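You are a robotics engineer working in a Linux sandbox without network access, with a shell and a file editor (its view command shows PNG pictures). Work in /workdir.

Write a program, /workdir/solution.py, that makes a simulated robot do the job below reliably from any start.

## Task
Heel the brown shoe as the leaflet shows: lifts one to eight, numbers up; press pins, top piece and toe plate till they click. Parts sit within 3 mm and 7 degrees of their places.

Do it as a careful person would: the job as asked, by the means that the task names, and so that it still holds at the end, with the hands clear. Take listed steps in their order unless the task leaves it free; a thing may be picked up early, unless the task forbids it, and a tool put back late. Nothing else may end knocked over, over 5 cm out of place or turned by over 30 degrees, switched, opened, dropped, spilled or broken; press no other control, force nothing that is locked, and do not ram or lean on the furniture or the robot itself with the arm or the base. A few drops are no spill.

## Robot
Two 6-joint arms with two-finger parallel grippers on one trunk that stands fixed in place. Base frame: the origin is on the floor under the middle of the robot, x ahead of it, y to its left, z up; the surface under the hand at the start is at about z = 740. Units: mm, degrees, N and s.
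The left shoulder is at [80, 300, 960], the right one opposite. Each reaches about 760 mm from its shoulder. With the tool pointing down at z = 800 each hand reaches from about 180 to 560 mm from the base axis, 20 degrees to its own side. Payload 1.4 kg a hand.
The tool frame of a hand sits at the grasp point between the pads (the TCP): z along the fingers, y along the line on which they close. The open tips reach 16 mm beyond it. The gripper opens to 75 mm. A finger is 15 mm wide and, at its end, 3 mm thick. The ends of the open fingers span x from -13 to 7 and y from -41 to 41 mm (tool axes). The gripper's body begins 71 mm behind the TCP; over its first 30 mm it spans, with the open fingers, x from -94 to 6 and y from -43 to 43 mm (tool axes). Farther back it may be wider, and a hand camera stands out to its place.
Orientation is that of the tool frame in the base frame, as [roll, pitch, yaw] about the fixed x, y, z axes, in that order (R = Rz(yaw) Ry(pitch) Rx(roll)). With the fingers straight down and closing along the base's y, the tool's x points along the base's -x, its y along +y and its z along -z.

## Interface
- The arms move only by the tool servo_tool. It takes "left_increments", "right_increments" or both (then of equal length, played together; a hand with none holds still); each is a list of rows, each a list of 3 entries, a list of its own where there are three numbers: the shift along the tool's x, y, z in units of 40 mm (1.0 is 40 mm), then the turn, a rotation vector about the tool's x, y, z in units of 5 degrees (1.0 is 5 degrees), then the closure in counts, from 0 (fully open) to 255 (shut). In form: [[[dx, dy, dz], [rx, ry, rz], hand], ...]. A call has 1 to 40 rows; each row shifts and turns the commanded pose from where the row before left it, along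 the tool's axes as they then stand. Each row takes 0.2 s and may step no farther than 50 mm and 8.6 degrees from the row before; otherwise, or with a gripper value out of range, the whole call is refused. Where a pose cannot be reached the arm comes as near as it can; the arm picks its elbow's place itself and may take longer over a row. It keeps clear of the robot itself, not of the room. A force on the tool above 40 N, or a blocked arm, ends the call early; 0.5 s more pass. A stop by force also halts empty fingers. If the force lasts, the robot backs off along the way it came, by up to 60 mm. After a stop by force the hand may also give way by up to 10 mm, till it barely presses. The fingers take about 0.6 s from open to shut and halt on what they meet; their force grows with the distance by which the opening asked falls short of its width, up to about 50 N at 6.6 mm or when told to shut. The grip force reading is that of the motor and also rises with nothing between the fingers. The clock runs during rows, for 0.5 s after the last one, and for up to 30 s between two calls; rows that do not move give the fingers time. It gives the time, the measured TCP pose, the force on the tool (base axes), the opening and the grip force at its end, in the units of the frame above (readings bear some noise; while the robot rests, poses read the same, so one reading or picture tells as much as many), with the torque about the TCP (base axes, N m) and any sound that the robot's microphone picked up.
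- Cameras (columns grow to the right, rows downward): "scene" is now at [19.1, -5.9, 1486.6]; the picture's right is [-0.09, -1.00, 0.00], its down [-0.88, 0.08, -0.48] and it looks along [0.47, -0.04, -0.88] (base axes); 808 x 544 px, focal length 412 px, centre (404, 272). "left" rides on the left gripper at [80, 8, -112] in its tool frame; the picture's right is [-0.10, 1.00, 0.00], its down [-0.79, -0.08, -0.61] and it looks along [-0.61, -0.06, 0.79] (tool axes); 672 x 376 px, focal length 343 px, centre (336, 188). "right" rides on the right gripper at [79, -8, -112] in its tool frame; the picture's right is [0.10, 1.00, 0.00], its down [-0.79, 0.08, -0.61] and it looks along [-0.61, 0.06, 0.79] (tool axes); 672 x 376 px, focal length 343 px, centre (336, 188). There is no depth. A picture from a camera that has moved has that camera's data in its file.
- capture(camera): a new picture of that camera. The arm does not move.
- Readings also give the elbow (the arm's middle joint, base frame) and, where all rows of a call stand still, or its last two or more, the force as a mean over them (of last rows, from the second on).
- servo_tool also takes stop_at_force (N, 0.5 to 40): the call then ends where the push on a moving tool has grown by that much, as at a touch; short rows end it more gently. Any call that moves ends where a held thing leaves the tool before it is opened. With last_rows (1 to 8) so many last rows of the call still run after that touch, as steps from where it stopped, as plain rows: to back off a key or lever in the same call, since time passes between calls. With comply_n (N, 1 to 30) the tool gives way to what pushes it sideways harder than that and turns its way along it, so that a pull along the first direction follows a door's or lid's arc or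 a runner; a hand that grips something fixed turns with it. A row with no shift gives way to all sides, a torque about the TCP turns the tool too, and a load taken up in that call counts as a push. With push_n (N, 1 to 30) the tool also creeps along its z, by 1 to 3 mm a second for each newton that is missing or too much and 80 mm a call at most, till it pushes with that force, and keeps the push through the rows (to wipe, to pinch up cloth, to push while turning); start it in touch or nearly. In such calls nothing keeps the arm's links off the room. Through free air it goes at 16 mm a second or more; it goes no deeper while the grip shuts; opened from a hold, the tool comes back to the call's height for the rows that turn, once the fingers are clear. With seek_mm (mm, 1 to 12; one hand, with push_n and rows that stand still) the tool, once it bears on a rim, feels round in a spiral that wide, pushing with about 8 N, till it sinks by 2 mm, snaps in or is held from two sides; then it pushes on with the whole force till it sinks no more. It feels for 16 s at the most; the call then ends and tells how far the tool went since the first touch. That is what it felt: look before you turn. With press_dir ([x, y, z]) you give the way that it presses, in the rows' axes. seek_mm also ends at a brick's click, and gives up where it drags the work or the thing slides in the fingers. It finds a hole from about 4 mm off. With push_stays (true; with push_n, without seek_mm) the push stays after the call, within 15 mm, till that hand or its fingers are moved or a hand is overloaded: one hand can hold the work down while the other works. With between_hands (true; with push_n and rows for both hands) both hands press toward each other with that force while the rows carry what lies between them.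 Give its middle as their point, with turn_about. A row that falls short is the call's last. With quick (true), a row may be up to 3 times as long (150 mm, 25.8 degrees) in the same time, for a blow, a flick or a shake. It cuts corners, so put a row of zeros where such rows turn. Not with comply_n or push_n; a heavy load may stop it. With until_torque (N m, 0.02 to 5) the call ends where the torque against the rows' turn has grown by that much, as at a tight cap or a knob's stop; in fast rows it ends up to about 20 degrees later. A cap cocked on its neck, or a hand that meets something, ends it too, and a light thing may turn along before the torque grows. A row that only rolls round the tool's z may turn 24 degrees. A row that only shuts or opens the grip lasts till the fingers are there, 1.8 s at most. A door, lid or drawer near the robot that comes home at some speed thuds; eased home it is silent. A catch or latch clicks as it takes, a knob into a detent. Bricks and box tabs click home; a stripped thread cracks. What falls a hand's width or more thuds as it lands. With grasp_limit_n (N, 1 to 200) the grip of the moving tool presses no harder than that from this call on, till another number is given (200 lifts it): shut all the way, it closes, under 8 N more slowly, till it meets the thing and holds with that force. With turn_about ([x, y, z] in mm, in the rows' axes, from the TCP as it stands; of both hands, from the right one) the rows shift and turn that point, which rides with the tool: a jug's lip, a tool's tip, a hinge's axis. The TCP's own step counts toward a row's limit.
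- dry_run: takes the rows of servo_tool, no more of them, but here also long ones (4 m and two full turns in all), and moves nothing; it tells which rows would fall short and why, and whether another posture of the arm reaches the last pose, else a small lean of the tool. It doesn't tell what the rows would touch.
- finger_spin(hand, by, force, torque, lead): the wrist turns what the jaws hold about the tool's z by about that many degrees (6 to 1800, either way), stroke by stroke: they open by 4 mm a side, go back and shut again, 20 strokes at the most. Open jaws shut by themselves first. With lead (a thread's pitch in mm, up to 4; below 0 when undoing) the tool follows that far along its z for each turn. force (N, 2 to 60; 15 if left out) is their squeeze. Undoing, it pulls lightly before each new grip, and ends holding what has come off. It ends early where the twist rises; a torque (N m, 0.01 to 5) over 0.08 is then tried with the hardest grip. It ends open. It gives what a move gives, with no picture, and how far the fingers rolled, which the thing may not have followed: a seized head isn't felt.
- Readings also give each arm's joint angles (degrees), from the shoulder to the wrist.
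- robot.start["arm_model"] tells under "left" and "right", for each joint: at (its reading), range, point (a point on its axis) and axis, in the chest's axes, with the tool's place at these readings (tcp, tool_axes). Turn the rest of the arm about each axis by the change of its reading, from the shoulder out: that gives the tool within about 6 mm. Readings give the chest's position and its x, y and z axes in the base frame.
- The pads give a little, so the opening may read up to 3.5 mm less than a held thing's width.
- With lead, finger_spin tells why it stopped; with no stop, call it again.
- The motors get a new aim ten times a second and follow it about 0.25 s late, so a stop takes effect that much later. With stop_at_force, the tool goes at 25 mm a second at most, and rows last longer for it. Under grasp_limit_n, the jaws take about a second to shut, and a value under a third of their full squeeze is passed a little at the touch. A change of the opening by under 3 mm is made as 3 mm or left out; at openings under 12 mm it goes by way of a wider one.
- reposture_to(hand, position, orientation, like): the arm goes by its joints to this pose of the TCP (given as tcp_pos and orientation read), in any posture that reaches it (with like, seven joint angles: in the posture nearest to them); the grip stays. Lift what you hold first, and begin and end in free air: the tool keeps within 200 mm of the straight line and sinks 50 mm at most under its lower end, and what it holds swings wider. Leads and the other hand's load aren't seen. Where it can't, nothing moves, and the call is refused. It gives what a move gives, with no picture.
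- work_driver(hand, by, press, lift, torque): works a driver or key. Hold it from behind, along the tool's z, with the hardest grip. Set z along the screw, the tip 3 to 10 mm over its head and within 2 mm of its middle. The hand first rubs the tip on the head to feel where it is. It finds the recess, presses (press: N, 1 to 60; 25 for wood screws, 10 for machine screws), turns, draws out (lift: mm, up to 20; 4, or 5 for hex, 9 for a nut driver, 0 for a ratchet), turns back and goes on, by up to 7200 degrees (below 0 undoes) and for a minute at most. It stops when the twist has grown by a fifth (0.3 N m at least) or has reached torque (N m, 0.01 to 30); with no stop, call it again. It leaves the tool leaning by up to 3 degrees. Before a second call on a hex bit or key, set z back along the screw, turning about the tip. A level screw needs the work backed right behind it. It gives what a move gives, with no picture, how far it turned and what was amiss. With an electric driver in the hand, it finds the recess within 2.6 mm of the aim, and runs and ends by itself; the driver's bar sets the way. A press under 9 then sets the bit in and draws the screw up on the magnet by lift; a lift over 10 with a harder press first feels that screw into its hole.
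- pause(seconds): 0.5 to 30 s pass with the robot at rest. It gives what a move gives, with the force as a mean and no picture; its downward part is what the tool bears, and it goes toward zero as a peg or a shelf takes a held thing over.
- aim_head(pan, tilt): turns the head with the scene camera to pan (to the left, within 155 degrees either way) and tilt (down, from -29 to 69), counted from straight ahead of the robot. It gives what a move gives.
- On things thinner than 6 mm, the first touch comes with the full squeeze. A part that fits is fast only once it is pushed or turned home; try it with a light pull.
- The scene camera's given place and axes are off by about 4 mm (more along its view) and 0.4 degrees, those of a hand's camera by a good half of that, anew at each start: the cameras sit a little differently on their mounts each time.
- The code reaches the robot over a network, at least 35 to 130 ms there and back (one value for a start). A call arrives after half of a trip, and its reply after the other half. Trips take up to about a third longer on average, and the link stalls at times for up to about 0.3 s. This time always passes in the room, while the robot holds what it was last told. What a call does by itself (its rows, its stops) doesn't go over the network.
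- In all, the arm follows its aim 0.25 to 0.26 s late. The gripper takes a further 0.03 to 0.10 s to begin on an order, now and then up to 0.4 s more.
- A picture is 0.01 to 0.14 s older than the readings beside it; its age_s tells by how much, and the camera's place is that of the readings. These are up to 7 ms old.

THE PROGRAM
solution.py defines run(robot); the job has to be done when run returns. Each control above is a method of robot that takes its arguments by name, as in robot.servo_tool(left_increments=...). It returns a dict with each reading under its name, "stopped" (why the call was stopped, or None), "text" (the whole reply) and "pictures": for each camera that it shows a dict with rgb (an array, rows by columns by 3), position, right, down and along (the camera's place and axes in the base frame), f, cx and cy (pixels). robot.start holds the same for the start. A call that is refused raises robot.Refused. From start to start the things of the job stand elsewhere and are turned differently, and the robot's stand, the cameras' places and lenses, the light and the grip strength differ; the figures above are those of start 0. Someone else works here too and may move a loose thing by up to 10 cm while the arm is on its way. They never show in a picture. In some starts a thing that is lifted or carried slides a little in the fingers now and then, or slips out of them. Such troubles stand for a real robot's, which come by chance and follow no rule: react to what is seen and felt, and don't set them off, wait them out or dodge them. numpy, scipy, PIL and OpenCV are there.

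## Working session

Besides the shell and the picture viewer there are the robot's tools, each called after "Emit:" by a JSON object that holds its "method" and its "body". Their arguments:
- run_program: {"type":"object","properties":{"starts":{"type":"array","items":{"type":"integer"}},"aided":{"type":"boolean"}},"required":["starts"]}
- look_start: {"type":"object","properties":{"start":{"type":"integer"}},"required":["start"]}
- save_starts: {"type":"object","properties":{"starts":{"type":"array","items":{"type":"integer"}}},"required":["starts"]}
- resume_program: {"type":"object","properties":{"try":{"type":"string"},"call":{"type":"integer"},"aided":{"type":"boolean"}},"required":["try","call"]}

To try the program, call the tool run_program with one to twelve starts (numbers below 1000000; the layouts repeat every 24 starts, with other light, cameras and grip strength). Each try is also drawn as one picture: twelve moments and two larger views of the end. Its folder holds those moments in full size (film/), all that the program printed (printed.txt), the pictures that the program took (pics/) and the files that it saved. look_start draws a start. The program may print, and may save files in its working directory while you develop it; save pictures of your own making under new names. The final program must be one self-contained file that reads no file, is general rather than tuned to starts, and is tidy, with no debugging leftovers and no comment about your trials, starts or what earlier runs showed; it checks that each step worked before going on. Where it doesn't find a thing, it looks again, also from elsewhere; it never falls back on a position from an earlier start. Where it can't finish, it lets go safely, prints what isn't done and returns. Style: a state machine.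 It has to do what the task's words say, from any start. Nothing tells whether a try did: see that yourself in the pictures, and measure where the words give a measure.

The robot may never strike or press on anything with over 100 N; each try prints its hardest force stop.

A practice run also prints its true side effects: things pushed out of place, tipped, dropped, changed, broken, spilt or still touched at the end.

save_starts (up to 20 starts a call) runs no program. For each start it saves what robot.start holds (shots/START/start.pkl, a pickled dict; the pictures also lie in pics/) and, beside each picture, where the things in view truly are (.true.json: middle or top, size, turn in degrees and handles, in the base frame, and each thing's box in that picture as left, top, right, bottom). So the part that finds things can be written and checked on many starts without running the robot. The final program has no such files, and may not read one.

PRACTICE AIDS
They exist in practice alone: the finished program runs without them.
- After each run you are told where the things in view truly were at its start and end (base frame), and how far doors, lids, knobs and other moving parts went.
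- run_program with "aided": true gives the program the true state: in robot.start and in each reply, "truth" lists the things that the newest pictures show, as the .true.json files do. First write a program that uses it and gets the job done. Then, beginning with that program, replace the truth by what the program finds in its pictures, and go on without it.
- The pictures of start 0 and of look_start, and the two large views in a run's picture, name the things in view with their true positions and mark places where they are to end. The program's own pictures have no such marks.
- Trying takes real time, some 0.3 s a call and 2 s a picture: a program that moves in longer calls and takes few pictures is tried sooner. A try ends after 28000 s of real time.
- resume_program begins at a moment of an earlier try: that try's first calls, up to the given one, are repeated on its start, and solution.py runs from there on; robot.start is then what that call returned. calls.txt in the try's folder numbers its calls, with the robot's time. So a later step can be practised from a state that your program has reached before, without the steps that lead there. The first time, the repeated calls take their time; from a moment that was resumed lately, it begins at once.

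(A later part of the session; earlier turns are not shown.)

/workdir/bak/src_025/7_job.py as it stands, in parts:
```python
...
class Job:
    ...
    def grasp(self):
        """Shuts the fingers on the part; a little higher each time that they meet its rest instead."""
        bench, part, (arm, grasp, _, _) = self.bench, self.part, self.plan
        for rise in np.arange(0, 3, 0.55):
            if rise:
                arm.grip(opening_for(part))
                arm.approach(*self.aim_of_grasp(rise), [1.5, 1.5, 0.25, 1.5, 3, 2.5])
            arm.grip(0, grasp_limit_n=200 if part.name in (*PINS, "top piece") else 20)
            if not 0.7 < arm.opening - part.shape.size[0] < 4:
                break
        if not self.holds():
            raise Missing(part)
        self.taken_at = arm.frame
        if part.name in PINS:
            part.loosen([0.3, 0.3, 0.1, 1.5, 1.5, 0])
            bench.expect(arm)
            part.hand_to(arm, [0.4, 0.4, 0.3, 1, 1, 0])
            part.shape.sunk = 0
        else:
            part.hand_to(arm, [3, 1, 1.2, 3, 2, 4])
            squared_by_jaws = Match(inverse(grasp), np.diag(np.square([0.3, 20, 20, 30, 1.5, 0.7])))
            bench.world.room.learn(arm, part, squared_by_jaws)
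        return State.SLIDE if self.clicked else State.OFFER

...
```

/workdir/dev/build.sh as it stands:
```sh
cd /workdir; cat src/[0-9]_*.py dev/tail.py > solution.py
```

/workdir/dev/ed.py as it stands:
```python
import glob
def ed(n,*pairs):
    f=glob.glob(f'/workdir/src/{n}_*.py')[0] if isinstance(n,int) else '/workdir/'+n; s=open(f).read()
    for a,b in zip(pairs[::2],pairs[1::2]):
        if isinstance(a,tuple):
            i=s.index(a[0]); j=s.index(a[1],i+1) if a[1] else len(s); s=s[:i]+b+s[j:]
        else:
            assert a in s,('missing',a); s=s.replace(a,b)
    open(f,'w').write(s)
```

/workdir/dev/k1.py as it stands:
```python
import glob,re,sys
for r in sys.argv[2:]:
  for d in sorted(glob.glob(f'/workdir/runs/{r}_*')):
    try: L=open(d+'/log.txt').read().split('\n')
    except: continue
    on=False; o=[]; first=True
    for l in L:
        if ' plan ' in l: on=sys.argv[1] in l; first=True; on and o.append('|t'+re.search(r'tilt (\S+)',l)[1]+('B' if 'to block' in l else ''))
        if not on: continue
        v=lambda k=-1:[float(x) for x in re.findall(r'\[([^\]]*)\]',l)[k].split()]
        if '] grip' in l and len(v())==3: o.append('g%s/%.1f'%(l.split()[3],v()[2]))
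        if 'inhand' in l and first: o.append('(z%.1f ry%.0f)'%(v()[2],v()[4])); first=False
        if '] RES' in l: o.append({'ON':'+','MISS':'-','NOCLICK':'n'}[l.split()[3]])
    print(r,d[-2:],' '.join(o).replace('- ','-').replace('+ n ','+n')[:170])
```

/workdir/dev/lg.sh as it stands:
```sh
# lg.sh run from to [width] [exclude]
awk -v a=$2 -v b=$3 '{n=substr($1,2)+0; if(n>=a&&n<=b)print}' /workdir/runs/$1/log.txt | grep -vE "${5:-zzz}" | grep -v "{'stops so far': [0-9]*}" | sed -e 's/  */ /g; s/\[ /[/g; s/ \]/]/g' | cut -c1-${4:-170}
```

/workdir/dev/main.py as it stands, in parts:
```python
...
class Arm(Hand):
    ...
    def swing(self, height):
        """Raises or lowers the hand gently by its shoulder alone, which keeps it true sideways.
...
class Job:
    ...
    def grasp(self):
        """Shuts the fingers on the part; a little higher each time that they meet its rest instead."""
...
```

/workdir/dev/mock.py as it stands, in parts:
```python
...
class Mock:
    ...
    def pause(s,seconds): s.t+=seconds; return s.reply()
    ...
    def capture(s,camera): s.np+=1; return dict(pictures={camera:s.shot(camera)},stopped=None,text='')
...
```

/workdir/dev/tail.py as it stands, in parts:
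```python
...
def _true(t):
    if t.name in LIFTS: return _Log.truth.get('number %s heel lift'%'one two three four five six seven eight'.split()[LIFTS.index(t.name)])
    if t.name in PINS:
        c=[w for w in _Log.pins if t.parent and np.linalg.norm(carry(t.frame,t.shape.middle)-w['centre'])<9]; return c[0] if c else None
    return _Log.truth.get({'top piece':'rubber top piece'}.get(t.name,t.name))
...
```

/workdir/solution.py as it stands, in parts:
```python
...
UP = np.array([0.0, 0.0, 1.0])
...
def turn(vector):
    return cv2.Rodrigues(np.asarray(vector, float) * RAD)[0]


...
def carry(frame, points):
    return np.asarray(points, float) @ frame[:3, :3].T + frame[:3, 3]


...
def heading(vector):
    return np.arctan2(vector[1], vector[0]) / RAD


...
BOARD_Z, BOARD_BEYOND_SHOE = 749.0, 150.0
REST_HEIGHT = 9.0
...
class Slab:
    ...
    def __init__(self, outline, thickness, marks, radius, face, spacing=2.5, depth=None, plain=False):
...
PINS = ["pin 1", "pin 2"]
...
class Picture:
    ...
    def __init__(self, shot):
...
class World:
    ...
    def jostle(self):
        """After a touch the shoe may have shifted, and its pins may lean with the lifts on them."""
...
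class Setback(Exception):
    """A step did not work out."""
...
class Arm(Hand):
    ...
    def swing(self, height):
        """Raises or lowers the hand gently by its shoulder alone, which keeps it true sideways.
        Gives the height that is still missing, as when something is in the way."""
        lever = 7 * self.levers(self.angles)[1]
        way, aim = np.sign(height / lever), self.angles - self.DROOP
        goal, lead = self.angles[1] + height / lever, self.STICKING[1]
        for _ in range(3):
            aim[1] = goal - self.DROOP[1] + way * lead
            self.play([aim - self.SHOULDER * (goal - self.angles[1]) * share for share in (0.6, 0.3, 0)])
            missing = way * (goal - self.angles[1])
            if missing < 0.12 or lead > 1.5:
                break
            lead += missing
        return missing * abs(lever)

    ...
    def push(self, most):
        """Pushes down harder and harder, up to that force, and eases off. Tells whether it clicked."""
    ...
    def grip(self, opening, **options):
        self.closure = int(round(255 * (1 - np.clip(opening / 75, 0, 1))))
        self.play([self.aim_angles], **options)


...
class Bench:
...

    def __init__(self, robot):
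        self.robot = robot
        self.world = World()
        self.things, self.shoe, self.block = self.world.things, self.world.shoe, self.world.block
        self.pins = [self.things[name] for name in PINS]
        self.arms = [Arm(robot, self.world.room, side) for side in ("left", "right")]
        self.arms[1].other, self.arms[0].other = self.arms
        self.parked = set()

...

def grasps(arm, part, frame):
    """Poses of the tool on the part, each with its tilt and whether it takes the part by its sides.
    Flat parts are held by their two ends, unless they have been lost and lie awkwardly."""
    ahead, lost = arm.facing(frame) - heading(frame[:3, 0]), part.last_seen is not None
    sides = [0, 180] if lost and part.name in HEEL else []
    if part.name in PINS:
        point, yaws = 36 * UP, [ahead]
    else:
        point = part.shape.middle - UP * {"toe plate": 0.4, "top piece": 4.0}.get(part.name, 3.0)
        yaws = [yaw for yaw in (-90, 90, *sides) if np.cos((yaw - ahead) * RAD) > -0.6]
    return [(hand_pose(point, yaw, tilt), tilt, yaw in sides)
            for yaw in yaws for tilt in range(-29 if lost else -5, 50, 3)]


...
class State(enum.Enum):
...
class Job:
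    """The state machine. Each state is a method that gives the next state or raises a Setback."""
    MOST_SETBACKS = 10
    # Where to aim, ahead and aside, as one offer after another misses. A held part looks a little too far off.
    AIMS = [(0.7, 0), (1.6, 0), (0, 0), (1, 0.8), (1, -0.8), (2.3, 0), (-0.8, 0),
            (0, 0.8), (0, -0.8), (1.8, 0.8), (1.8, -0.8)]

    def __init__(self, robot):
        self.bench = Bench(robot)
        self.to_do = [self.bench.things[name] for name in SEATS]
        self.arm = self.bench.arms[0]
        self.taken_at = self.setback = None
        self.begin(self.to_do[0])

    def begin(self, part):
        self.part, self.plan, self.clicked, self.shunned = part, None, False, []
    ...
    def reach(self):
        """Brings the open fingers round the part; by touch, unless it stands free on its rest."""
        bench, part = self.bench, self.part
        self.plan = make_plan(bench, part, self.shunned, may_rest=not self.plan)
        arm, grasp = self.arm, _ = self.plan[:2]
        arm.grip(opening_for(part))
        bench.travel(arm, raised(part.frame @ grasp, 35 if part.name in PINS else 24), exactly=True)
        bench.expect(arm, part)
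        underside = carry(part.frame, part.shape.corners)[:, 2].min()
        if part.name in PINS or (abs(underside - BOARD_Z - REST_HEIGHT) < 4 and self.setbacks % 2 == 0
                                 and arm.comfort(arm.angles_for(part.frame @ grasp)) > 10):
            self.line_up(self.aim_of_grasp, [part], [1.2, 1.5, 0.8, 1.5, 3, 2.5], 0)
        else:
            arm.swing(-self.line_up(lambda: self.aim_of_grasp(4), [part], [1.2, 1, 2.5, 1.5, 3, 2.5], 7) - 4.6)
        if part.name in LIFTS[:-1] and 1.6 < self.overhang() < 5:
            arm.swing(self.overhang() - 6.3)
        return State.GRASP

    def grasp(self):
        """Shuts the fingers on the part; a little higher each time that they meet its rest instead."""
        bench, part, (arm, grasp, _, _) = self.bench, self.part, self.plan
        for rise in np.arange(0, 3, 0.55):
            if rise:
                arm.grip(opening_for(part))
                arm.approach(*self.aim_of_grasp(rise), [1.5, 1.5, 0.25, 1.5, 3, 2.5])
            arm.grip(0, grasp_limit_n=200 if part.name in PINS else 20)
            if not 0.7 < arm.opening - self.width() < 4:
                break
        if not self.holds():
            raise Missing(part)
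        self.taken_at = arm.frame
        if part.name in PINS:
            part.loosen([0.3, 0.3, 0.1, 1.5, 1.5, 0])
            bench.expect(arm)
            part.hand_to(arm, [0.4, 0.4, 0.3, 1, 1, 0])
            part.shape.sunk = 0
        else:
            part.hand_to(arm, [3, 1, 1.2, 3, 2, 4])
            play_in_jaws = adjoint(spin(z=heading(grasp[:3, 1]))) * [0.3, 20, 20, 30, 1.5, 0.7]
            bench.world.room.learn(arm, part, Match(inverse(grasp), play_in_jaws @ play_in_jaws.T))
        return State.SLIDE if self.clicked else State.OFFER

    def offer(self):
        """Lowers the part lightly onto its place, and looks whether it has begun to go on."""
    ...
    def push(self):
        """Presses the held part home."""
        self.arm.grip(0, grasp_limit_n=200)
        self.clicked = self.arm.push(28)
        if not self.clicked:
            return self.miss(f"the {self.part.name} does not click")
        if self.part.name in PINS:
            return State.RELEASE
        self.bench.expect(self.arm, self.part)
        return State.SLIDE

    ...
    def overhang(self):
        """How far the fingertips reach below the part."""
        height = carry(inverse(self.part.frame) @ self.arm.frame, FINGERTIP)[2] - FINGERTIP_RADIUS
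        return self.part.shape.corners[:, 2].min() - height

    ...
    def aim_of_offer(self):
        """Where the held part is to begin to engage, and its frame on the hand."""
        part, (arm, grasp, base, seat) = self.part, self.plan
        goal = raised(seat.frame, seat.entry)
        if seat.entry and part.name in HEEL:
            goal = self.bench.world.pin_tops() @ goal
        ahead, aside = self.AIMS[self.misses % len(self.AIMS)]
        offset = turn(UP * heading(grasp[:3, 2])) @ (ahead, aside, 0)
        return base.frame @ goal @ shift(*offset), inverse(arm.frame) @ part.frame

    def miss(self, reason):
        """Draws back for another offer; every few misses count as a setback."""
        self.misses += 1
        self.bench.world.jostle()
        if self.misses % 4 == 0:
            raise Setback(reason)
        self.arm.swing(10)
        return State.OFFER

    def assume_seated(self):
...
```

```bash
cd /workdir; sh dev/lg.sh 028_start28 324 340 200 | head -30; python dev/k1.py "top piece" 025 028
```

```text
[324 504] look l shoe:0.95/0.60[-0.1 -0. -0.6 0.1 -0. -0.] ~L8:0.80/0.19 top piece:0.90/1.00[0.1 0.2 -0.2 0.1 -0. 0.1]
[324 504] est-true lift 8[5.1 4.5 0.4] top piece[4.5 5. -0.3] pin 1[5.9 5.6 -0.5] pin 2[4.9 5.6 -0.5] true [([550.0, 18.0, 913.0], -92.0, 0)]
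[324 504] tops [0. -0. -0. 0.]
[324 504] == REACH toe plate 
[324 504] plan toe plate right tilt 22 yaw 1 z 762.1 to shoe [18. 24. 128. 6. 96. 18.] [11. 42. 60. 55. 93. 13.]
[327 514] settle [0, 1, 2, 3, 4, 5] [18. 20. 126. 12. 96. 18.] dq [-0.11 -0.07 -0.1 0.06 -0.09 0.01] dp [0.7 -0.17 0.71]
[328 514] look r toe plate:0.85/1.00[-0.2 0.8 1.1 0. -0.1 -0.3] block:0.97/0.96
[328 514] est-true lift 8[5.6 4.7 0.4] top piece[5. 5.2 -0.3] toe plate[7.3 5.3 3.4] true [([394.0, -197.0, 757.0], -90.0, 0)]
[329 516] settle [2, 3, 4, 5] [18. 24. 127. 7. 95. 18.] dq [0. 0.33 0.03 0.05 -0.16 -0.17] dp [-1.58 -0.12 -2.04]
[330 519] settle [2, 3, 4, 5] [18. 24. 127. 7. 95. 18.] dq [0.01 -0.04 -0.05 0.05 -0.19 -0.16] dp [0.06 0.55 0.35]
[331 519] look r toe plate:0.83/1.00[0. 0.2 0.5 -0.1 -0. -0.1] block:0.90/0.89
[331 519] est-true lift 8[5.6 4.6 0.4] top piece[5.1 5.1 -0.2] toe plate[7.4 5.2 3.4] true [([394.0, -197.0, 757.0], -90.0, 0)]
[331 519] lined up [0.21 0.41 -0.08 -0.19 0.62 -0.22] 0.1
[332 521] grip 27.7 [-5.68 -0.57 0.6]
[332 521] opening 27.7
[332 521] == OFFER toe plate 
[333 526] settle [0, 1, 2, 3, 4, 5] [11. 44. 50. 64. 93. 13.] dq [0.05 0.03 0.09 -0.14 -0.02 -0.11] dp [0.16 0.47 -0.61]
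[334 526] look r shoe:0.99/0.53[-0.3 -1.5 -0.8 0. 0.1 0.1] ~toe plate:0.55/1.00[-0.2 -2.6 0.7 1.6 1.4 0.]
[334 526] est-true lift 8[6.2 4.8 0.4] top piece[5.6 5.4 -0.2] toe plate[8.3 6.5 -2.2] true [([553.0, -201.0, 939.0], -90.0, 17)]
[334 526] follow toe plate True ['0.60/1.00 [-0.1 -2.9 0.5 1.3 2.5 -0.]', '0.89/1.00 [-0. 0.2 2.7 1.4 15.7 0.3]']
[335 529] settle [0, 2, 3, 4, 5] [6. 37. 66. 50. 78. 13.] dq [0.16 -0.14 -0.07 0. 0.46 -0.05] dp [0.34 0.1 1.21]
[336 531] settle [2, 3, 4, 5] [6. 37. 68. 47. 78. 13.] dq [0.03 -0.01 0.12 -0.04 -0.11 -0.05] dp [-0.43 0.48 -0.5]
[337 534] settle [3, 4, 5] [6. 37. 68. 47. 78. 13.] dq [0.1 0.05 -0.03 -0.44 0.03 -0.14] dp [1.7 0.85 0.28]
[338 534] look r shoe:0.98/0.35[1.2 0.8 -0.4 0.2 -0.1 0.1] toe plate:0.83/1.00[-0. 0.2 0.2 0. 0.1 0.]
[338 534] est-true lift 8[6.3 5. 0.4] top piece[5.7 5.6 -0.2] toe plate[7.6 6.3 2.] true [([558.0, -202.0, 921.0], -90.0, 3)]
[339 536] settle [3, 4, 5] [6. 37. 68. 48. 78. 13.] dq [-0.02 0.07 -0.19 0.39 0.1 -0.12] dp [-0.7 -0.64 -0.14]
[340 539] settle [3, 4, 5] [6. 37. 68. 48. 78. 13.] dq [-0.05 -0.02 -0.02 0.22 0.05 -0.15] dp [-0.68 -0.73 -0.08]
025 37 |t25 g46.0/-2.5 (z-2.0 ry-1) +
025 39 |t28 g45.6/-2.5 (z-2.6 ry0) +n+n+n+
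025 40 |t28 g45.8/-3.5 (z0.1 ry-1) +
025 41 |t31 g45.7/-2.1 (z-0.9 ry0) +
025 44 |t31 g45.6/-2.5 (z-0.3 ry-0) +
025 45 |t28 g45.8/-2.5 (z-0.2 ry-1) +
025 47 |t25 g45.8/-3.4 (z1.1 ry-1) +
025 52 |t37 g45.6/-2.1 (z-0.3 ry1) +
025 56 
025 60 |t22 g45.9/-3.5 (z-0.0 ry0) +
025 62 |t31 g45.6/-2.2 (z-1.1 ry0) +
025 66 |t10 g45.8/-4.2 (z-0.8 ry-1) +
028 24 |t28 g47.1/-5.2 (z1.1 ry-1) +n-+n+n--+n+n|t31 g47.1/-4.2 -(z0.7 ry-1) ----+
028 25 |t13 g47.4/-4.3 (z-0.2 ry-0) +
028 28 |t37 g47.2/-3.6 (z-0.7 ry-0) +
028 36 |t22 g47.3/-4.3 (z-0.3 ry-0) +
028 40 |t28 g47.1/-3.6 -(z-1.1 ry-1) --+ |t31 g50.4/-6.2 g48.6/-2.5 |t33 g50.0/-6.5 g48.5/-2.8
028 43 |t37 g47.3/-4.3 (z0.1 ry-0) +n+
028 47 |t25 g47.3/-4.9 (z1.0 ry-1) +n+n+n+n+n+n+n+n|t28 g47.3/-3.8 (z-0.5 ry-0) + |t39 g51.0/-8.0 g48.6/-3.0
028 52 |t37 g47.3/-4.2 (z0.1 ry-0) +
028 56 |t13 g47.3/-5.9 (z1.0 ry-0) +n+n+n+n+
028 60 |t22 g47.2/-4.8 (z0.2 ry-0) +
```

```bash
cd /workdir; for d in runs/028_*; do echo -n "${d: -2} "; grep -a -B1 "\] grip" $d/log.txt | grep -a "swing -" | awk '{printf "%s/%s ", $4, $6}'; echo; done; cat dev/resume.py; grep -a "PRESS" runs/028_*/log.txt | grep -av toe | head
```

```text
24 -4.1/0.4 -3.5/-1.7 -3.4/-1.6 -3.6/0.4 -3.9/-1.1 -3.5/-1.4 -3.5/0.4 -10.1/-0.1 
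25 -3.3/-1.3 -3.7/-0.5 -3.4/0.3 -3.9/-0.9 -3.1/-1.6 -3.1/-2.7 -2.8/-1.3 -3.1/-1.2 -3.7/-1.0 -1.4/-1.3 -11.2/0.4 -10.1/-0.1 
28 -3.7/-2.5 -4.1/-0.6 -3.5/-0.6 -4.5/-0.3 -4.2/-1.7 -3.5/-1.6 -3.0/-1.1 
36 -3.1/-0.9 -3.6/-1.1 -1.4/0.8 -3.2/-1.1 -3.9/0.7 -3.8/-1.4 -3.6/0.6 -3.2/-1.5 -3.6/-1.5 -11.7/0.7 
40 -3.0/-1.2 -3.7/-0.5 -2.6/-0.6 -2.4/-0.1 -3.2/1.0 -2.6/-0.8 -3.7/-0.6 -3.0/-1.8 -4.1/0.6 -14.2/-1.4 -12.5/0.8 -12.6/-0.3 -11.9/-1.2 
43 -3.1/0.1 -2.3/-0.6 -3.5/-0.5 -3.7/-1.9 -3.5/-1.3 -3.8/0.9 -3.9/-0.5 -3.4/-0.5 
47 -4.1/-0.8 -3.5/-1.1 -2.3/0.6 -3.5/0.2 -2.6/-0.7 -4.3/-0.9 -2.8/-1.7 -3.1/-0.6 -12.9/-0.3 
52 -3.3/-0.8 -3.5/0.9 -3.6/-1.6 -3.1/-0.5 -2.8/0.6 -3.0/0.8 -3.4/-1.5 -3.6/-1.3 
56 -3.7/-1.0 -3.2/-0.9 -1.5/-1.8 -4.1/-0.6 -3.8/-2.1 -2.4/-0.2 -3.9/-2.2 -2.7/-0.9 -2.9/-1.3 -3.0/-0.5 -11.1/-0.5 -10.6/-0.9 -10.2/-0.8 
60 -3.8/0.2 -3.1/-1.2 -2.6/0.5 -3.8/-1.0 -4.3/0.7 -3.7/-0.4 -3.6/-0.1 -3.7/-1.3 -4.7/-1.2 
import sys,pickle,glob,zlib,base64,os
def states(run):
    f=open(glob.glob('/workdir/runs/'+run)[0]+'/states.pkl','rb')
    try:
        while 1: yield pickle.load(f)
    except EOFError: pass
if __name__=='__main__':
    # resume.py [exp.py] run:call[:state] ...
    os.system('sh /workdir/dev/build.sh'); out={}; o=open('/workdir/solution.py','a')
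    for a in sys.argv[1:]:
        if a.endswith('.py'): o.write('\n'+open(a).read()); continue
        run,call,*st=a.split(':')
        c,tag,b=[s for s in states(run) if s[0]==int(call) and s[1]!='picture' and (not st or s[1]==st[0])][0]
        clock=float(open('/workdir/runs/%s/calls.txt'%run).read().split('\n%d '%c)[1].split()[0])
        from d1 import aims
        A={k:a.tolist() for i,k,h,a,d,kw in aims(run) if i<=c} if run<'015' else {}
        out[clock]=(A,tag,base64.b64encode(zlib.compress(b)),c); print(run,c,tag,clock)
    o.write('\n_RESUME=%r\n'%out)
```

```bash
cd /workdir; sh dev/lg.sh 028_start40 566 603 190 'settle' | grep -av "^\S* \S* look" | sed 's/lift 8\[[^]]*\] top piece\[[^]]*\]//' | head -30
```

```text
[567 890] est-true  toe plate[-5.2 4.8 2.9] true [([394.0, -97.0, 757.0], -90.0, 0)]
[571 897] est-true  toe plate[-5.1 4.5 2.6] true [([394.0, -97.0, 757.0], -90.0, 0)]
[571 897] lined up [-0.05 0.36 0.02 -0.19 -0.28 -0.3] -0.2
[572 900] grip 27.9 [-5.44 -0.45 0.88]
[572 900] opening 27.9
[572 900] == OFFER toe plate 
[574 906] est-true  toe plate[-4.9 4.4 1.5] true [([553.0, -101.0, 939.0], -90.0, 6)]
[577 910] est-true  toe plate[-5.7 2.9 2.7] true [([555.0, -99.0, 919.0], -90.0, 3)]
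[581 918] est-true  toe plate[-5.5 3.6 2.4] true [([555.0, -101.0, 921.0], -90.0, 4)]
[581 918] lined up [0.19 0.17 -0. -0.73 1.07 0.04] 8.8
[584 922] swing -14.3 missing 1.8 [0.47 -0.53 3.67 -0.47 1.13 0.02] [-4.2 -2.4 1.2]
[585 922] est-true  toe plate[-5.2 3.7 1.5] true [([554.0, -101.0, 912.0], -90.0, 4)]
[585 922] RES MISS toe plate r 26 try 0 swung [0.5 -0.5 -1.8 0.] seen [1.1 -0.8 -1.2 0.2] tops [0.6 0.2 0.6 1.1]
[587 924] swing 10.0 missing -1.5 [1.44 -0.83 17.13 -1.62 0.89 0.16] [-3.6 -2. -3.7]
[587 924] inhand [-0.02 -0.32 1.3 0.23 4.53 0.13]
[587 924] == OFFER toe plate 
[589 928] est-true  toe plate[-6. 2. 2.5] true [([555.0, -100.0, 934.0], -90.0, 2)]
[593 935] est-true  toe plate[-6.5 1.9 2.7] true [([558.0, -101.0, 921.0], -91.0, 3)]
[595 938] est-true  toe plate[-5.7 2.3 2.7] true [([556.0, -100.0, 921.0], -90.0, 3)]
[599 945] est-true  toe plate[-5.6 2.3 2.1] true [([556.0, -100.0, 920.0], -90.0, 3)]
[599 945] lined up [0.63 0.14 -0. -0.78 0.77 0.04] 7.5
[601 948] swing -13.0 missing 4.6 [0.64 -1.38 4.71 -0.69 0.72 0.03] [-3.6 -3. 3.2]
[602 948] est-true  toe plate[-6.1 2.3 1.4] true [([556.0, -100.0, 913.0], -90.0, 3)]
[602 948] RES MISS toe plate r 26 try 1 swung [0.6 -1.4 -0.8 0.] seen [1.9 -2.3 -0.2 -0.2] tops [0. 0. 0. 0.]
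```

```bash
cd /workdir/dev; cat > x3.py <<'E'
def experiment(job):
    arm,b,part=job.arm,job.bench,job.part
    def look(tag):
        b.robot.capture(camera=arm.name); w=_true(part); print(tag,w['centre'],w['tilt'],arm.opening,arm.reading[:3,3].round(1),arm.force)
    look('before')
    job.grasp(); look('gripped')
    b.robot.pause(seconds=4); look('paused')
    for h in (2,3,5,10):
        arm.swing(h); look('up')
    b.robot.pause(seconds=10); look('paused')
E
python resume.py x3.py 028_start28:331:grasp
```

```text
028_start28 331 grasp 519.0
```

Emit:
{"method": "resume_program", "body": {"try": "028_start28", "call": 331, "aided": true}}

```text
start 28: the program ran to its end; ended at 558 s after 21 calls; force stops 0; side effects: heel toe is still touched; picture: runs/029_start28/film.png
truly, at the start (base frame, mm): number one heel lift middle [590.0, 305.0, 760.0], turned -90.0 degrees; number two heel lift middle [475.0, -281.0, 760.0], turned -90.0 degrees; number three heel lift middle [475.0, 197.0, 760.0], turned -90.0 degrees; number four heel lift middle [590.0, -389.0, 760.0], turned -90.0 degrees; number five heel lift middle [590.0, 195.0, 760.0], turned -90.0 degrees; number six heel lift middle [475.0, 298.0, 760.0], turned -90.0 degrees; number seven heel lift middle [475.0, -393.0, 760.0], turned -90.0 degrees; number eight heel lift middle [590.0, -289.0, 760.0], turned -90.0 degrees; heel pin middle [395.0, -65.0, 775.0], turned -90.0 degrees; heel pin middle [395.0, -110.0, 775.0], turned -90.0 degrees; rubber top piece middle [395.0, 30.0, 762.0], turned -90.0 degrees; toe plate middle [394.0, -197.0, 757.0], turned -90.0 degrees; brown lasted shoe middle [550.0, -75.0, 828.0], turned -90.0 degrees; heel building board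 middle [505.0, -45.0, 752.0], turned -90.0 degrees; blue sock middle [756.0, -469.0, 743.0], its own corners (two of the hem, then the upper outer ends) [[697.0, -611.0, 745.0], [827.0, -479.0, 744.0], [772.0, -305.0, 745.0], [714.0, -327.0, 748.0]], the middle of its top edge [743.0, -489.0, 743.0], 100% lying open; right-foot cork footbed middle [605.0, 292.0, 514.0], turned 90.0 degrees
truly, at the end (base frame, mm): number one heel lift middle [551.0, 28.0, 874.0], turned -92.0 degrees; number three heel lift middle [551.0, 26.0, 883.0], turned -91.0 degrees; number five heel lift middle [551.0, 23.0, 892.0], turned -91.0 degrees; number six heel lift middle [551.0, 22.0, 896.0], turned -91.0 degrees; rubber top piece middle [550.0, 18.0, 913.0], turned -92.0 degrees; toe plate middle [405.0, -193.0, 780.0], turned -90.0 degrees; heel building board middle [505.0, -45.0, 752.0], turned -90.0 degrees; brown lasted shoe middle [550.0, -75.0, 828.0], turned -90.0 degrees; sandal jig middle [615.0, -45.0, 519.0], turned 90.0 degrees; sandal making board middle [650.0, -45.0, 504.0], turned 90.0 degrees; blue sock middle [756.0, -469.0, 743.0], its own corners (two of the hem, then the upper outer ends) [[697.0, -611.0, 745.0], [827.0, -479.0, 744.0], [772.0, -305.0, 745.0], [714.0, -327.0, 748.0]], the middle of its top edge [743.0, -489.0, 743.0], 100% lying open
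before [394.0, -197.0, 757.0] 0 40.9 [ 392.3 -194.3  775. ] [ 2.8 -0.2 -2.4]
gripped [394.0, -196.0, 758.0] 1 27.7 [ 394.2 -193.8  776.5] [-0.78 -0.2  -0.29]
paused [395.0, -196.0, 758.0] 1 27.7 [ 394.2 -193.8  776.5] [-0.78 -0.2  -0.29]
up [395.0, -197.0, 759.0] 1 27.7 [ 394.5 -193.2  778.7] [-2.3 -1.3 -2.7]
up [396.0, -196.0, 763.0] 1 27.7 [ 395.7 -192.5  782.7] [ 1.7  1.5 -2.5]
up [399.0, -195.0, 769.0] 2 27.7 [ 398.1 -191.9  788. ] [-0.8 -0.2 -3.2]
up [405.0, -193.0, 780.0] 3 27.7 [ 403.3 -190.2  799.2] [ 1.8  0.3 -2.5]
paused [405.0, -193.0, 780.0] 3 27.7 [ 403.3 -190.2  799.2] [ 1.8  0.3 -2.5]
```

```bash
cd /workdir/dev; python - <<'E'
from ed import ed
ed(7,'''        point = part.shape.middle - UP * {"toe plate": 0.4, "top piece": 4.0}.get(part.name, 3.0)
''','''        point = part.shape.middle - UP * (0.4 if part.name == "toe plate" and on_rest(part, frame) else 2.6)
''',
'''def grasps(''','''def on_rest(part, frame):
    return abs(carry(frame, part.shape.corners)[:, 2].min() - BOARD_Z - REST_HEIGHT) < 4


def grasps(''',
'''        underside = carry(part.frame, part.shape.corners)[:, 2].min()
        if part.name in PINS or (abs(underside - BOARD_Z - REST_HEIGHT) < 4 and self.setbacks % 2 == 0
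''','''        if part.name in PINS or (on_rest(part, part.frame) and self.setbacks % 2 == 0
''',
'200 if part.name in PINS else 20','200 if part.name in (*PINS, "top piece") else 20',
'''        return State.SLIDE if self.clicked else State.OFFER
''','''        if part.name == "toe plate":  # its pegs have to leave their holes gently
            arm.swing(8)
        return State.SLIDE if self.clicked else State.OFFER
''',
'''        self.arm.grip(0, grasp_limit_n=200)
        self.clicked = self.arm.push(28)
        if not self.clicked:
            return self.miss(f"the {self.part.name} does not click")
        if self.part.name in PINS:
            return State.RELEASE
''','''        self.clicked = self.arm.push(28)
        if not self.clicked and self.overhang() < 0.5:
            return self.miss(f"the {self.part.name} does not click")
        if self.part.name in PINS or not self.clicked:
            return State.RELEASE
''','''"""Presses the held part home."""''','''"""Presses the held part home. Where the fingertips are in the way, it is let go and pressed from above."""''',
'''        offset = turn(UP * heading(grasp[:3, 2])) @ (ahead, aside, 0)
''','''        ahead += 0 if part.name == "toe plate" else 0.7  # these parts look a little too far off when held
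        offset = turn(UP * heading(grasp[:3, 2])) @ (ahead, aside, 0)
''',
('    # Where to aim, ahead','    def __init__(self, robot):\n        self.bench'),'''    # Where to aim, ahead and aside, as one offer after another misses.
    AIMS = [(0, 0), (0.9, 0), (-0.7, 0), (0.3, 0.8), (0.3, -0.8), (1.6, 0), (-1.5, 0), (-0.7, -0.8),
            (0, 0), (-0.7, 0.8), (1.1, 0.8), (1.1, -0.8)]

''',
'''        """Draws back for another offer; every few misses count as a setback."""
        self.misses += 1
        self.bench.world.jostle()
        if self.misses % 4 == 0:
            raise Setback(reason)
        self.arm.swing(10)
        return State.OFFER
''','''        """Draws back for another offer. Every few misses count as a setback;
        the toe plate is then left on the sole, where it can be gripped better than on its rest."""
        self.misses += 1
        self.bench.world.jostle()
        if self.misses % 4:
            self.arm.swing(10)
            return State.OFFER
        if self.part.name == "toe plate":
            return State.RELEASE
        raise Setback(reason)
''')
ed(5,'self.angles[1] + height / lever, self.STICKING[1]','self.angles[1] + height / lever, 0.9 * self.STICKING[1]')
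E
grep -a "plan toe" ../runs/02[458]_*/log.txt | awk '{printf "%s ", $12}'; python resume.py 028_start28:331:grasp; sed -i 's/^_RESUME/Job.AIMS=[(3.5,0)]*4+Job.AIMS\n_RESUME/' ../solution.py
```

```text
762.5 762.0 762.4 762.9 761.7 762.2 762.0 760.4 768.4 755.6 762.2 762.5 762.8 765.7 768.6 762.3 762.2 762.8 768.3 759.7 762.1 765.7 909.7 764.4 762.2 761.9 762.1 762.1 923.9 763.0 762.1 762.3 916.6 762.0 763.3 763.1 762.2 762.0 762.1 762.0 761.5 762.8 762.2 762.1 762.4 761.8 028_start28 331 grasp 519.0
```

Emit:
{"method": "resume_program", "body": {"try": "028_start28", "call": 331, "aided": true}}

```text
start 28: the program ran to its end; ended at 701 s after 127 calls; force stops 0; side effects: none; picture: runs/030_start28/film.png
truly, at the start (base frame, mm): number one heel lift middle [590.0, 305.0, 760.0], turned -90.0 degrees; number two heel lift middle [475.0, -281.0, 760.0], turned -90.0 degrees; number three heel lift middle [475.0, 197.0, 760.0], turned -90.0 degrees; number four heel lift middle [590.0, -389.0, 760.0], turned -90.0 degrees; number five heel lift middle [590.0, 195.0, 760.0], turned -90.0 degrees; number six heel lift middle [475.0, 298.0, 760.0], turned -90.0 degrees; number seven heel lift middle [475.0, -393.0, 760.0], turned -90.0 degrees; number eight heel lift middle [590.0, -289.0, 760.0], turned -90.0 degrees; heel pin middle [395.0, -65.0, 775.0], turned -90.0 degrees; heel pin middle [395.0, -110.0, 775.0], turned -90.0 degrees; rubber top piece middle [395.0, 30.0, 762.0], turned -90.0 degrees; toe plate middle [394.0, -197.0, 757.0], turned -90.0 degrees; brown lasted shoe middle [550.0, -75.0, 828.0], turned -90.0 degrees; heel building board middle [505.0, -45.0, 752.0], turned -90.0 degrees; blue sock middle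 [756.0, -469.0, 743.0], its own corners (two of the hem, then the upper outer ends) [[697.0, -611.0, 745.0], [827.0, -479.0, 744.0], [772.0, -305.0, 745.0], [714.0, -327.0, 748.0]], the middle of its top edge [743.0, -489.0, 743.0], 100% lying open; right-foot cork footbed middle [605.0, 292.0, 514.0], turned 90.0 degrees
truly, at the end (base frame, mm): number one heel lift middle [551.0, 28.0, 874.0], turned -92.0 degrees; number two heel lift middle [551.0, 27.0, 879.0], turned -92.0 degrees; number three heel lift middle [551.0, 26.0, 883.0], turned -91.0 degrees; number four heel lift middle [551.0, 25.0, 887.0], turned -91.0 degrees; number five heel lift middle [551.0, 23.0, 892.0], turned -91.0 degrees; number six heel lift middle [551.0, 22.0, 896.0], turned -91.0 degrees; number seven heel lift middle [551.0, 21.0, 901.0], turned -91.0 degrees; number eight heel lift middle [551.0, 20.0, 905.0], turned -91.0 degrees; rubber top piece middle [550.0, 18.0, 913.0], turned -91.0 degrees; toe plate middle [553.0, -201.0, 908.0], turned -89.0 degrees; brown lasted shoe middle [550.0, -75.0, 828.0], turned -90.0 degrees; heel building board middle [505.0, -45.0, 752.0], turned -90.0 degrees; yellow right-foot shoe last middle [140.0, -748.0, 1074.0], turned 99.0 degrees
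```

```bash
cd /workdir; sh dev/lg.sh 030_start28 331 600 170 'settle' | grep -av "^\S* \S* look\|bear\|swing 10\|lined\|== OFF" | sed 's/lift 8\[[^]]*\] top piece\[[^]]*\]//; s/ tops.*//; s/est-true.*true//' | awk 'NR<9 || !/\[\(\[/ || p~/swing|CHECK|RECOV|plan/ {print} {p=$0}' | head -50
```

```text
[332 524] grip 29.7 [-5.25 -0.89 -0.01]
[335 530] grip 28.1 [-6.09 -1.79 1.32]
[336 531] swing 8.0 missing 0.6 [5.6 155.59 -142.57 -1.06 -0.15 0.9] [0.6 0.6 -3.1]
[336 531] opening 28.1
[338 536]  [([555.0, -201.0, 933.0], -91.0, 2)]
[340 538]  [([558.0, -201.0, 919.0], -90.0, 2)]
[343 542] swing -11.8 missing 3.4 [0.56 -3.74 4.29 1.06 0.96 0.01] [-2.3 -0.8 4.3]
[344 542]  [([558.0, -201.0, 913.0], -90.0, 2)]
[344 542] RES MISS toe plate r 20 try 0 swung [0.6 -3.7 -1.2 0.] seen [1.1 -4.2 -0.3 -0.2]
[346 544] inhand [-0.01 2.28 -0.58 -0.42 0.34 -0.48]
[361 568] swing -12.3 missing 3.3 [1.21 -4.33 5.05 0.79 -0.06 0.16] [-9.3 -2.3 1.2]
[362 568]  [([558.0, -200.0, 913.0], -90.0, 1)]
[362 568] RES MISS toe plate r 20 try 1 swung [1.2 -4.3 -0.5 0.2] seen [1.9 -4.8 -0. -0.]
[364 571] inhand [-0.03 2.26 -0.53 -0.76 -0. -0.44]
[376 590] swing -14.1 missing 2.1 [-0.08 -3.83 4.94 1.36 0.04 0.1] [-10.9 -2.7 1.6]
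[377 590]  [([558.0, -201.0, 913.0], -90.0, 1)]
[377 590] RES MISS toe plate r 20 try 2 swung [-0.1 -3.8 -0.6 0.1] seen [0.7 -4.6 -0.1 -0.2]
[379 592] inhand [-0.07 2.32 -0.49 -0.96 -0.18 -0.4]
[385 601] swing -13.1 missing 5.4 [0.81 -3.79 5.23 0.99 -0.04 0.27] [-1. -0.7 4.4]
[386 601]  [([558.0, -201.0, 913.0], -90.0, 1)]
[386 601] RES MISS toe plate r 20 try 3 swung [0.8 -3.8 -0.3 0.3] seen [1.3 -4.3 0.2 0.1]
[386 601] inhand [-0.06 2.39 -0.38 -1.4 -0.34 -0.28]
[386 601] RES ON toe plate r 20 try 4 swung [0.8 -3.8 -0.3 0.3] seen [1.3 -4.3 0.2 0.1]
[387 602] == CHECK toe plate 
[389 604]  [([558.0, -202.0, 911.0], -90.0, 14)]
[389 604] follow toe plate True ['0.79/1.00 [-2.7 -1.1 9.1 0.5 -11. 0.3]']
[389 604] XX check toe plate the toe plate has not gone home
[389 604] == RECOVER toe plate the toe plate has not gone home
[391 607] swing 12.0 missing 0.7 [2.29 24.86 34.62] [6.3 1.3 1.5]
[391 607] == REACH toe plate 
[391 607] plan toe plate right tilt 23 yaw 1 z 919.8 to shoe [8. 41. 61. 54. 83. 12.] [12. 42. 60. 55. 93. 12.]
[394 612]  [([558.0, -202.0, 911.0], -90.0, 14)]
[399 620] swing -13.2 missing -3.3 [-7.95 0.89 -6.09] [-14.1 -1. -3.8]
[400 621] grip 28.1 [-8.93 0.68 -5.65]
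[401 623] swing 8.0 missing 0.5 [-3.85 -2.7 15.09 -0.32 -11.9 0.71] [-0.9 0.3 -2.]
[401 623] opening 28.1
[410 637] swing -12.0 missing 4.0 [-0.06 -1.61 5.3 0.66 -0.92 0.18] [-0.5 -0.1 5.2]
[411 637]  [([555.0, -201.0, 912.0], -90.0, 2)]
[411 637] RES MISS toe plate r 18 try 4 swung [-0.1 -1.6 -0.2 0.2] seen [1. -1.5 0.1 0.2]
[413 640] inhand [-0.02 -2.26 1.74 -2.83 -1.13 -0.1]
[428 664] swing -13.7 missing 3.2 [-0.55 -2.05 5.09 1.21 -0.04 -0.11] [-5.2 -0.6 3.2]
[429 664]  [([556.0, -201.0, 913.0], -90.0, 2)]
[429 664] RES MISS toe plate r 18 try 5 swung [-0.5 -2. -0.4 -0.1] seen [0.7 -2.6 -0.1 0.]
[430 665] inhand [-0.01 -2.53 1.54 -2.9 -1.26 -0.04]
[437 675] swing -11.4 missing 2.2 [1.01 0.49 4.42 1.26 0.05 -0.01] [-2.4 -1.3 3.7]
[438 675]  [([554.0, -200.0, 912.0], -90.0, 2)]
[438 675] inhand [0.01 -2.57 1.5 -2.83 -1.22 0.07]
[438 675] RES ON toe plate r 18 try 6 swung [1. 0.5 -1.1 -0.] seen [1.5 -0.2 -0.7 0.1]
[439 676] == CHECK toe plate 
[441 678]  [([553.0, -201.0, 909.0], -89.0, 0)]
```

```bash
cd /workdir/dev; python - <<'E'
from ed import ed
ed(7,'np.arange(0, 3, 0.55)','np.arange(0, 4.5, 0.55)')
E
cat > flip.py <<'E'

# ---- turn a lift over on purpose, to practise turning it back (development only)
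_loc=Job.locate
def _loc2(s):
    if s.part.name=='lift 1' and s.part.last_seen is None: s.part.face_down=True; s.part.last_seen=s.part.frame; s.to_do=s.to_do[:1]
    return _loc(s)
Job.locate=_loc2
E
sh build.sh; cat flip.py >> ../solution.py
```

```text
(no output)
```

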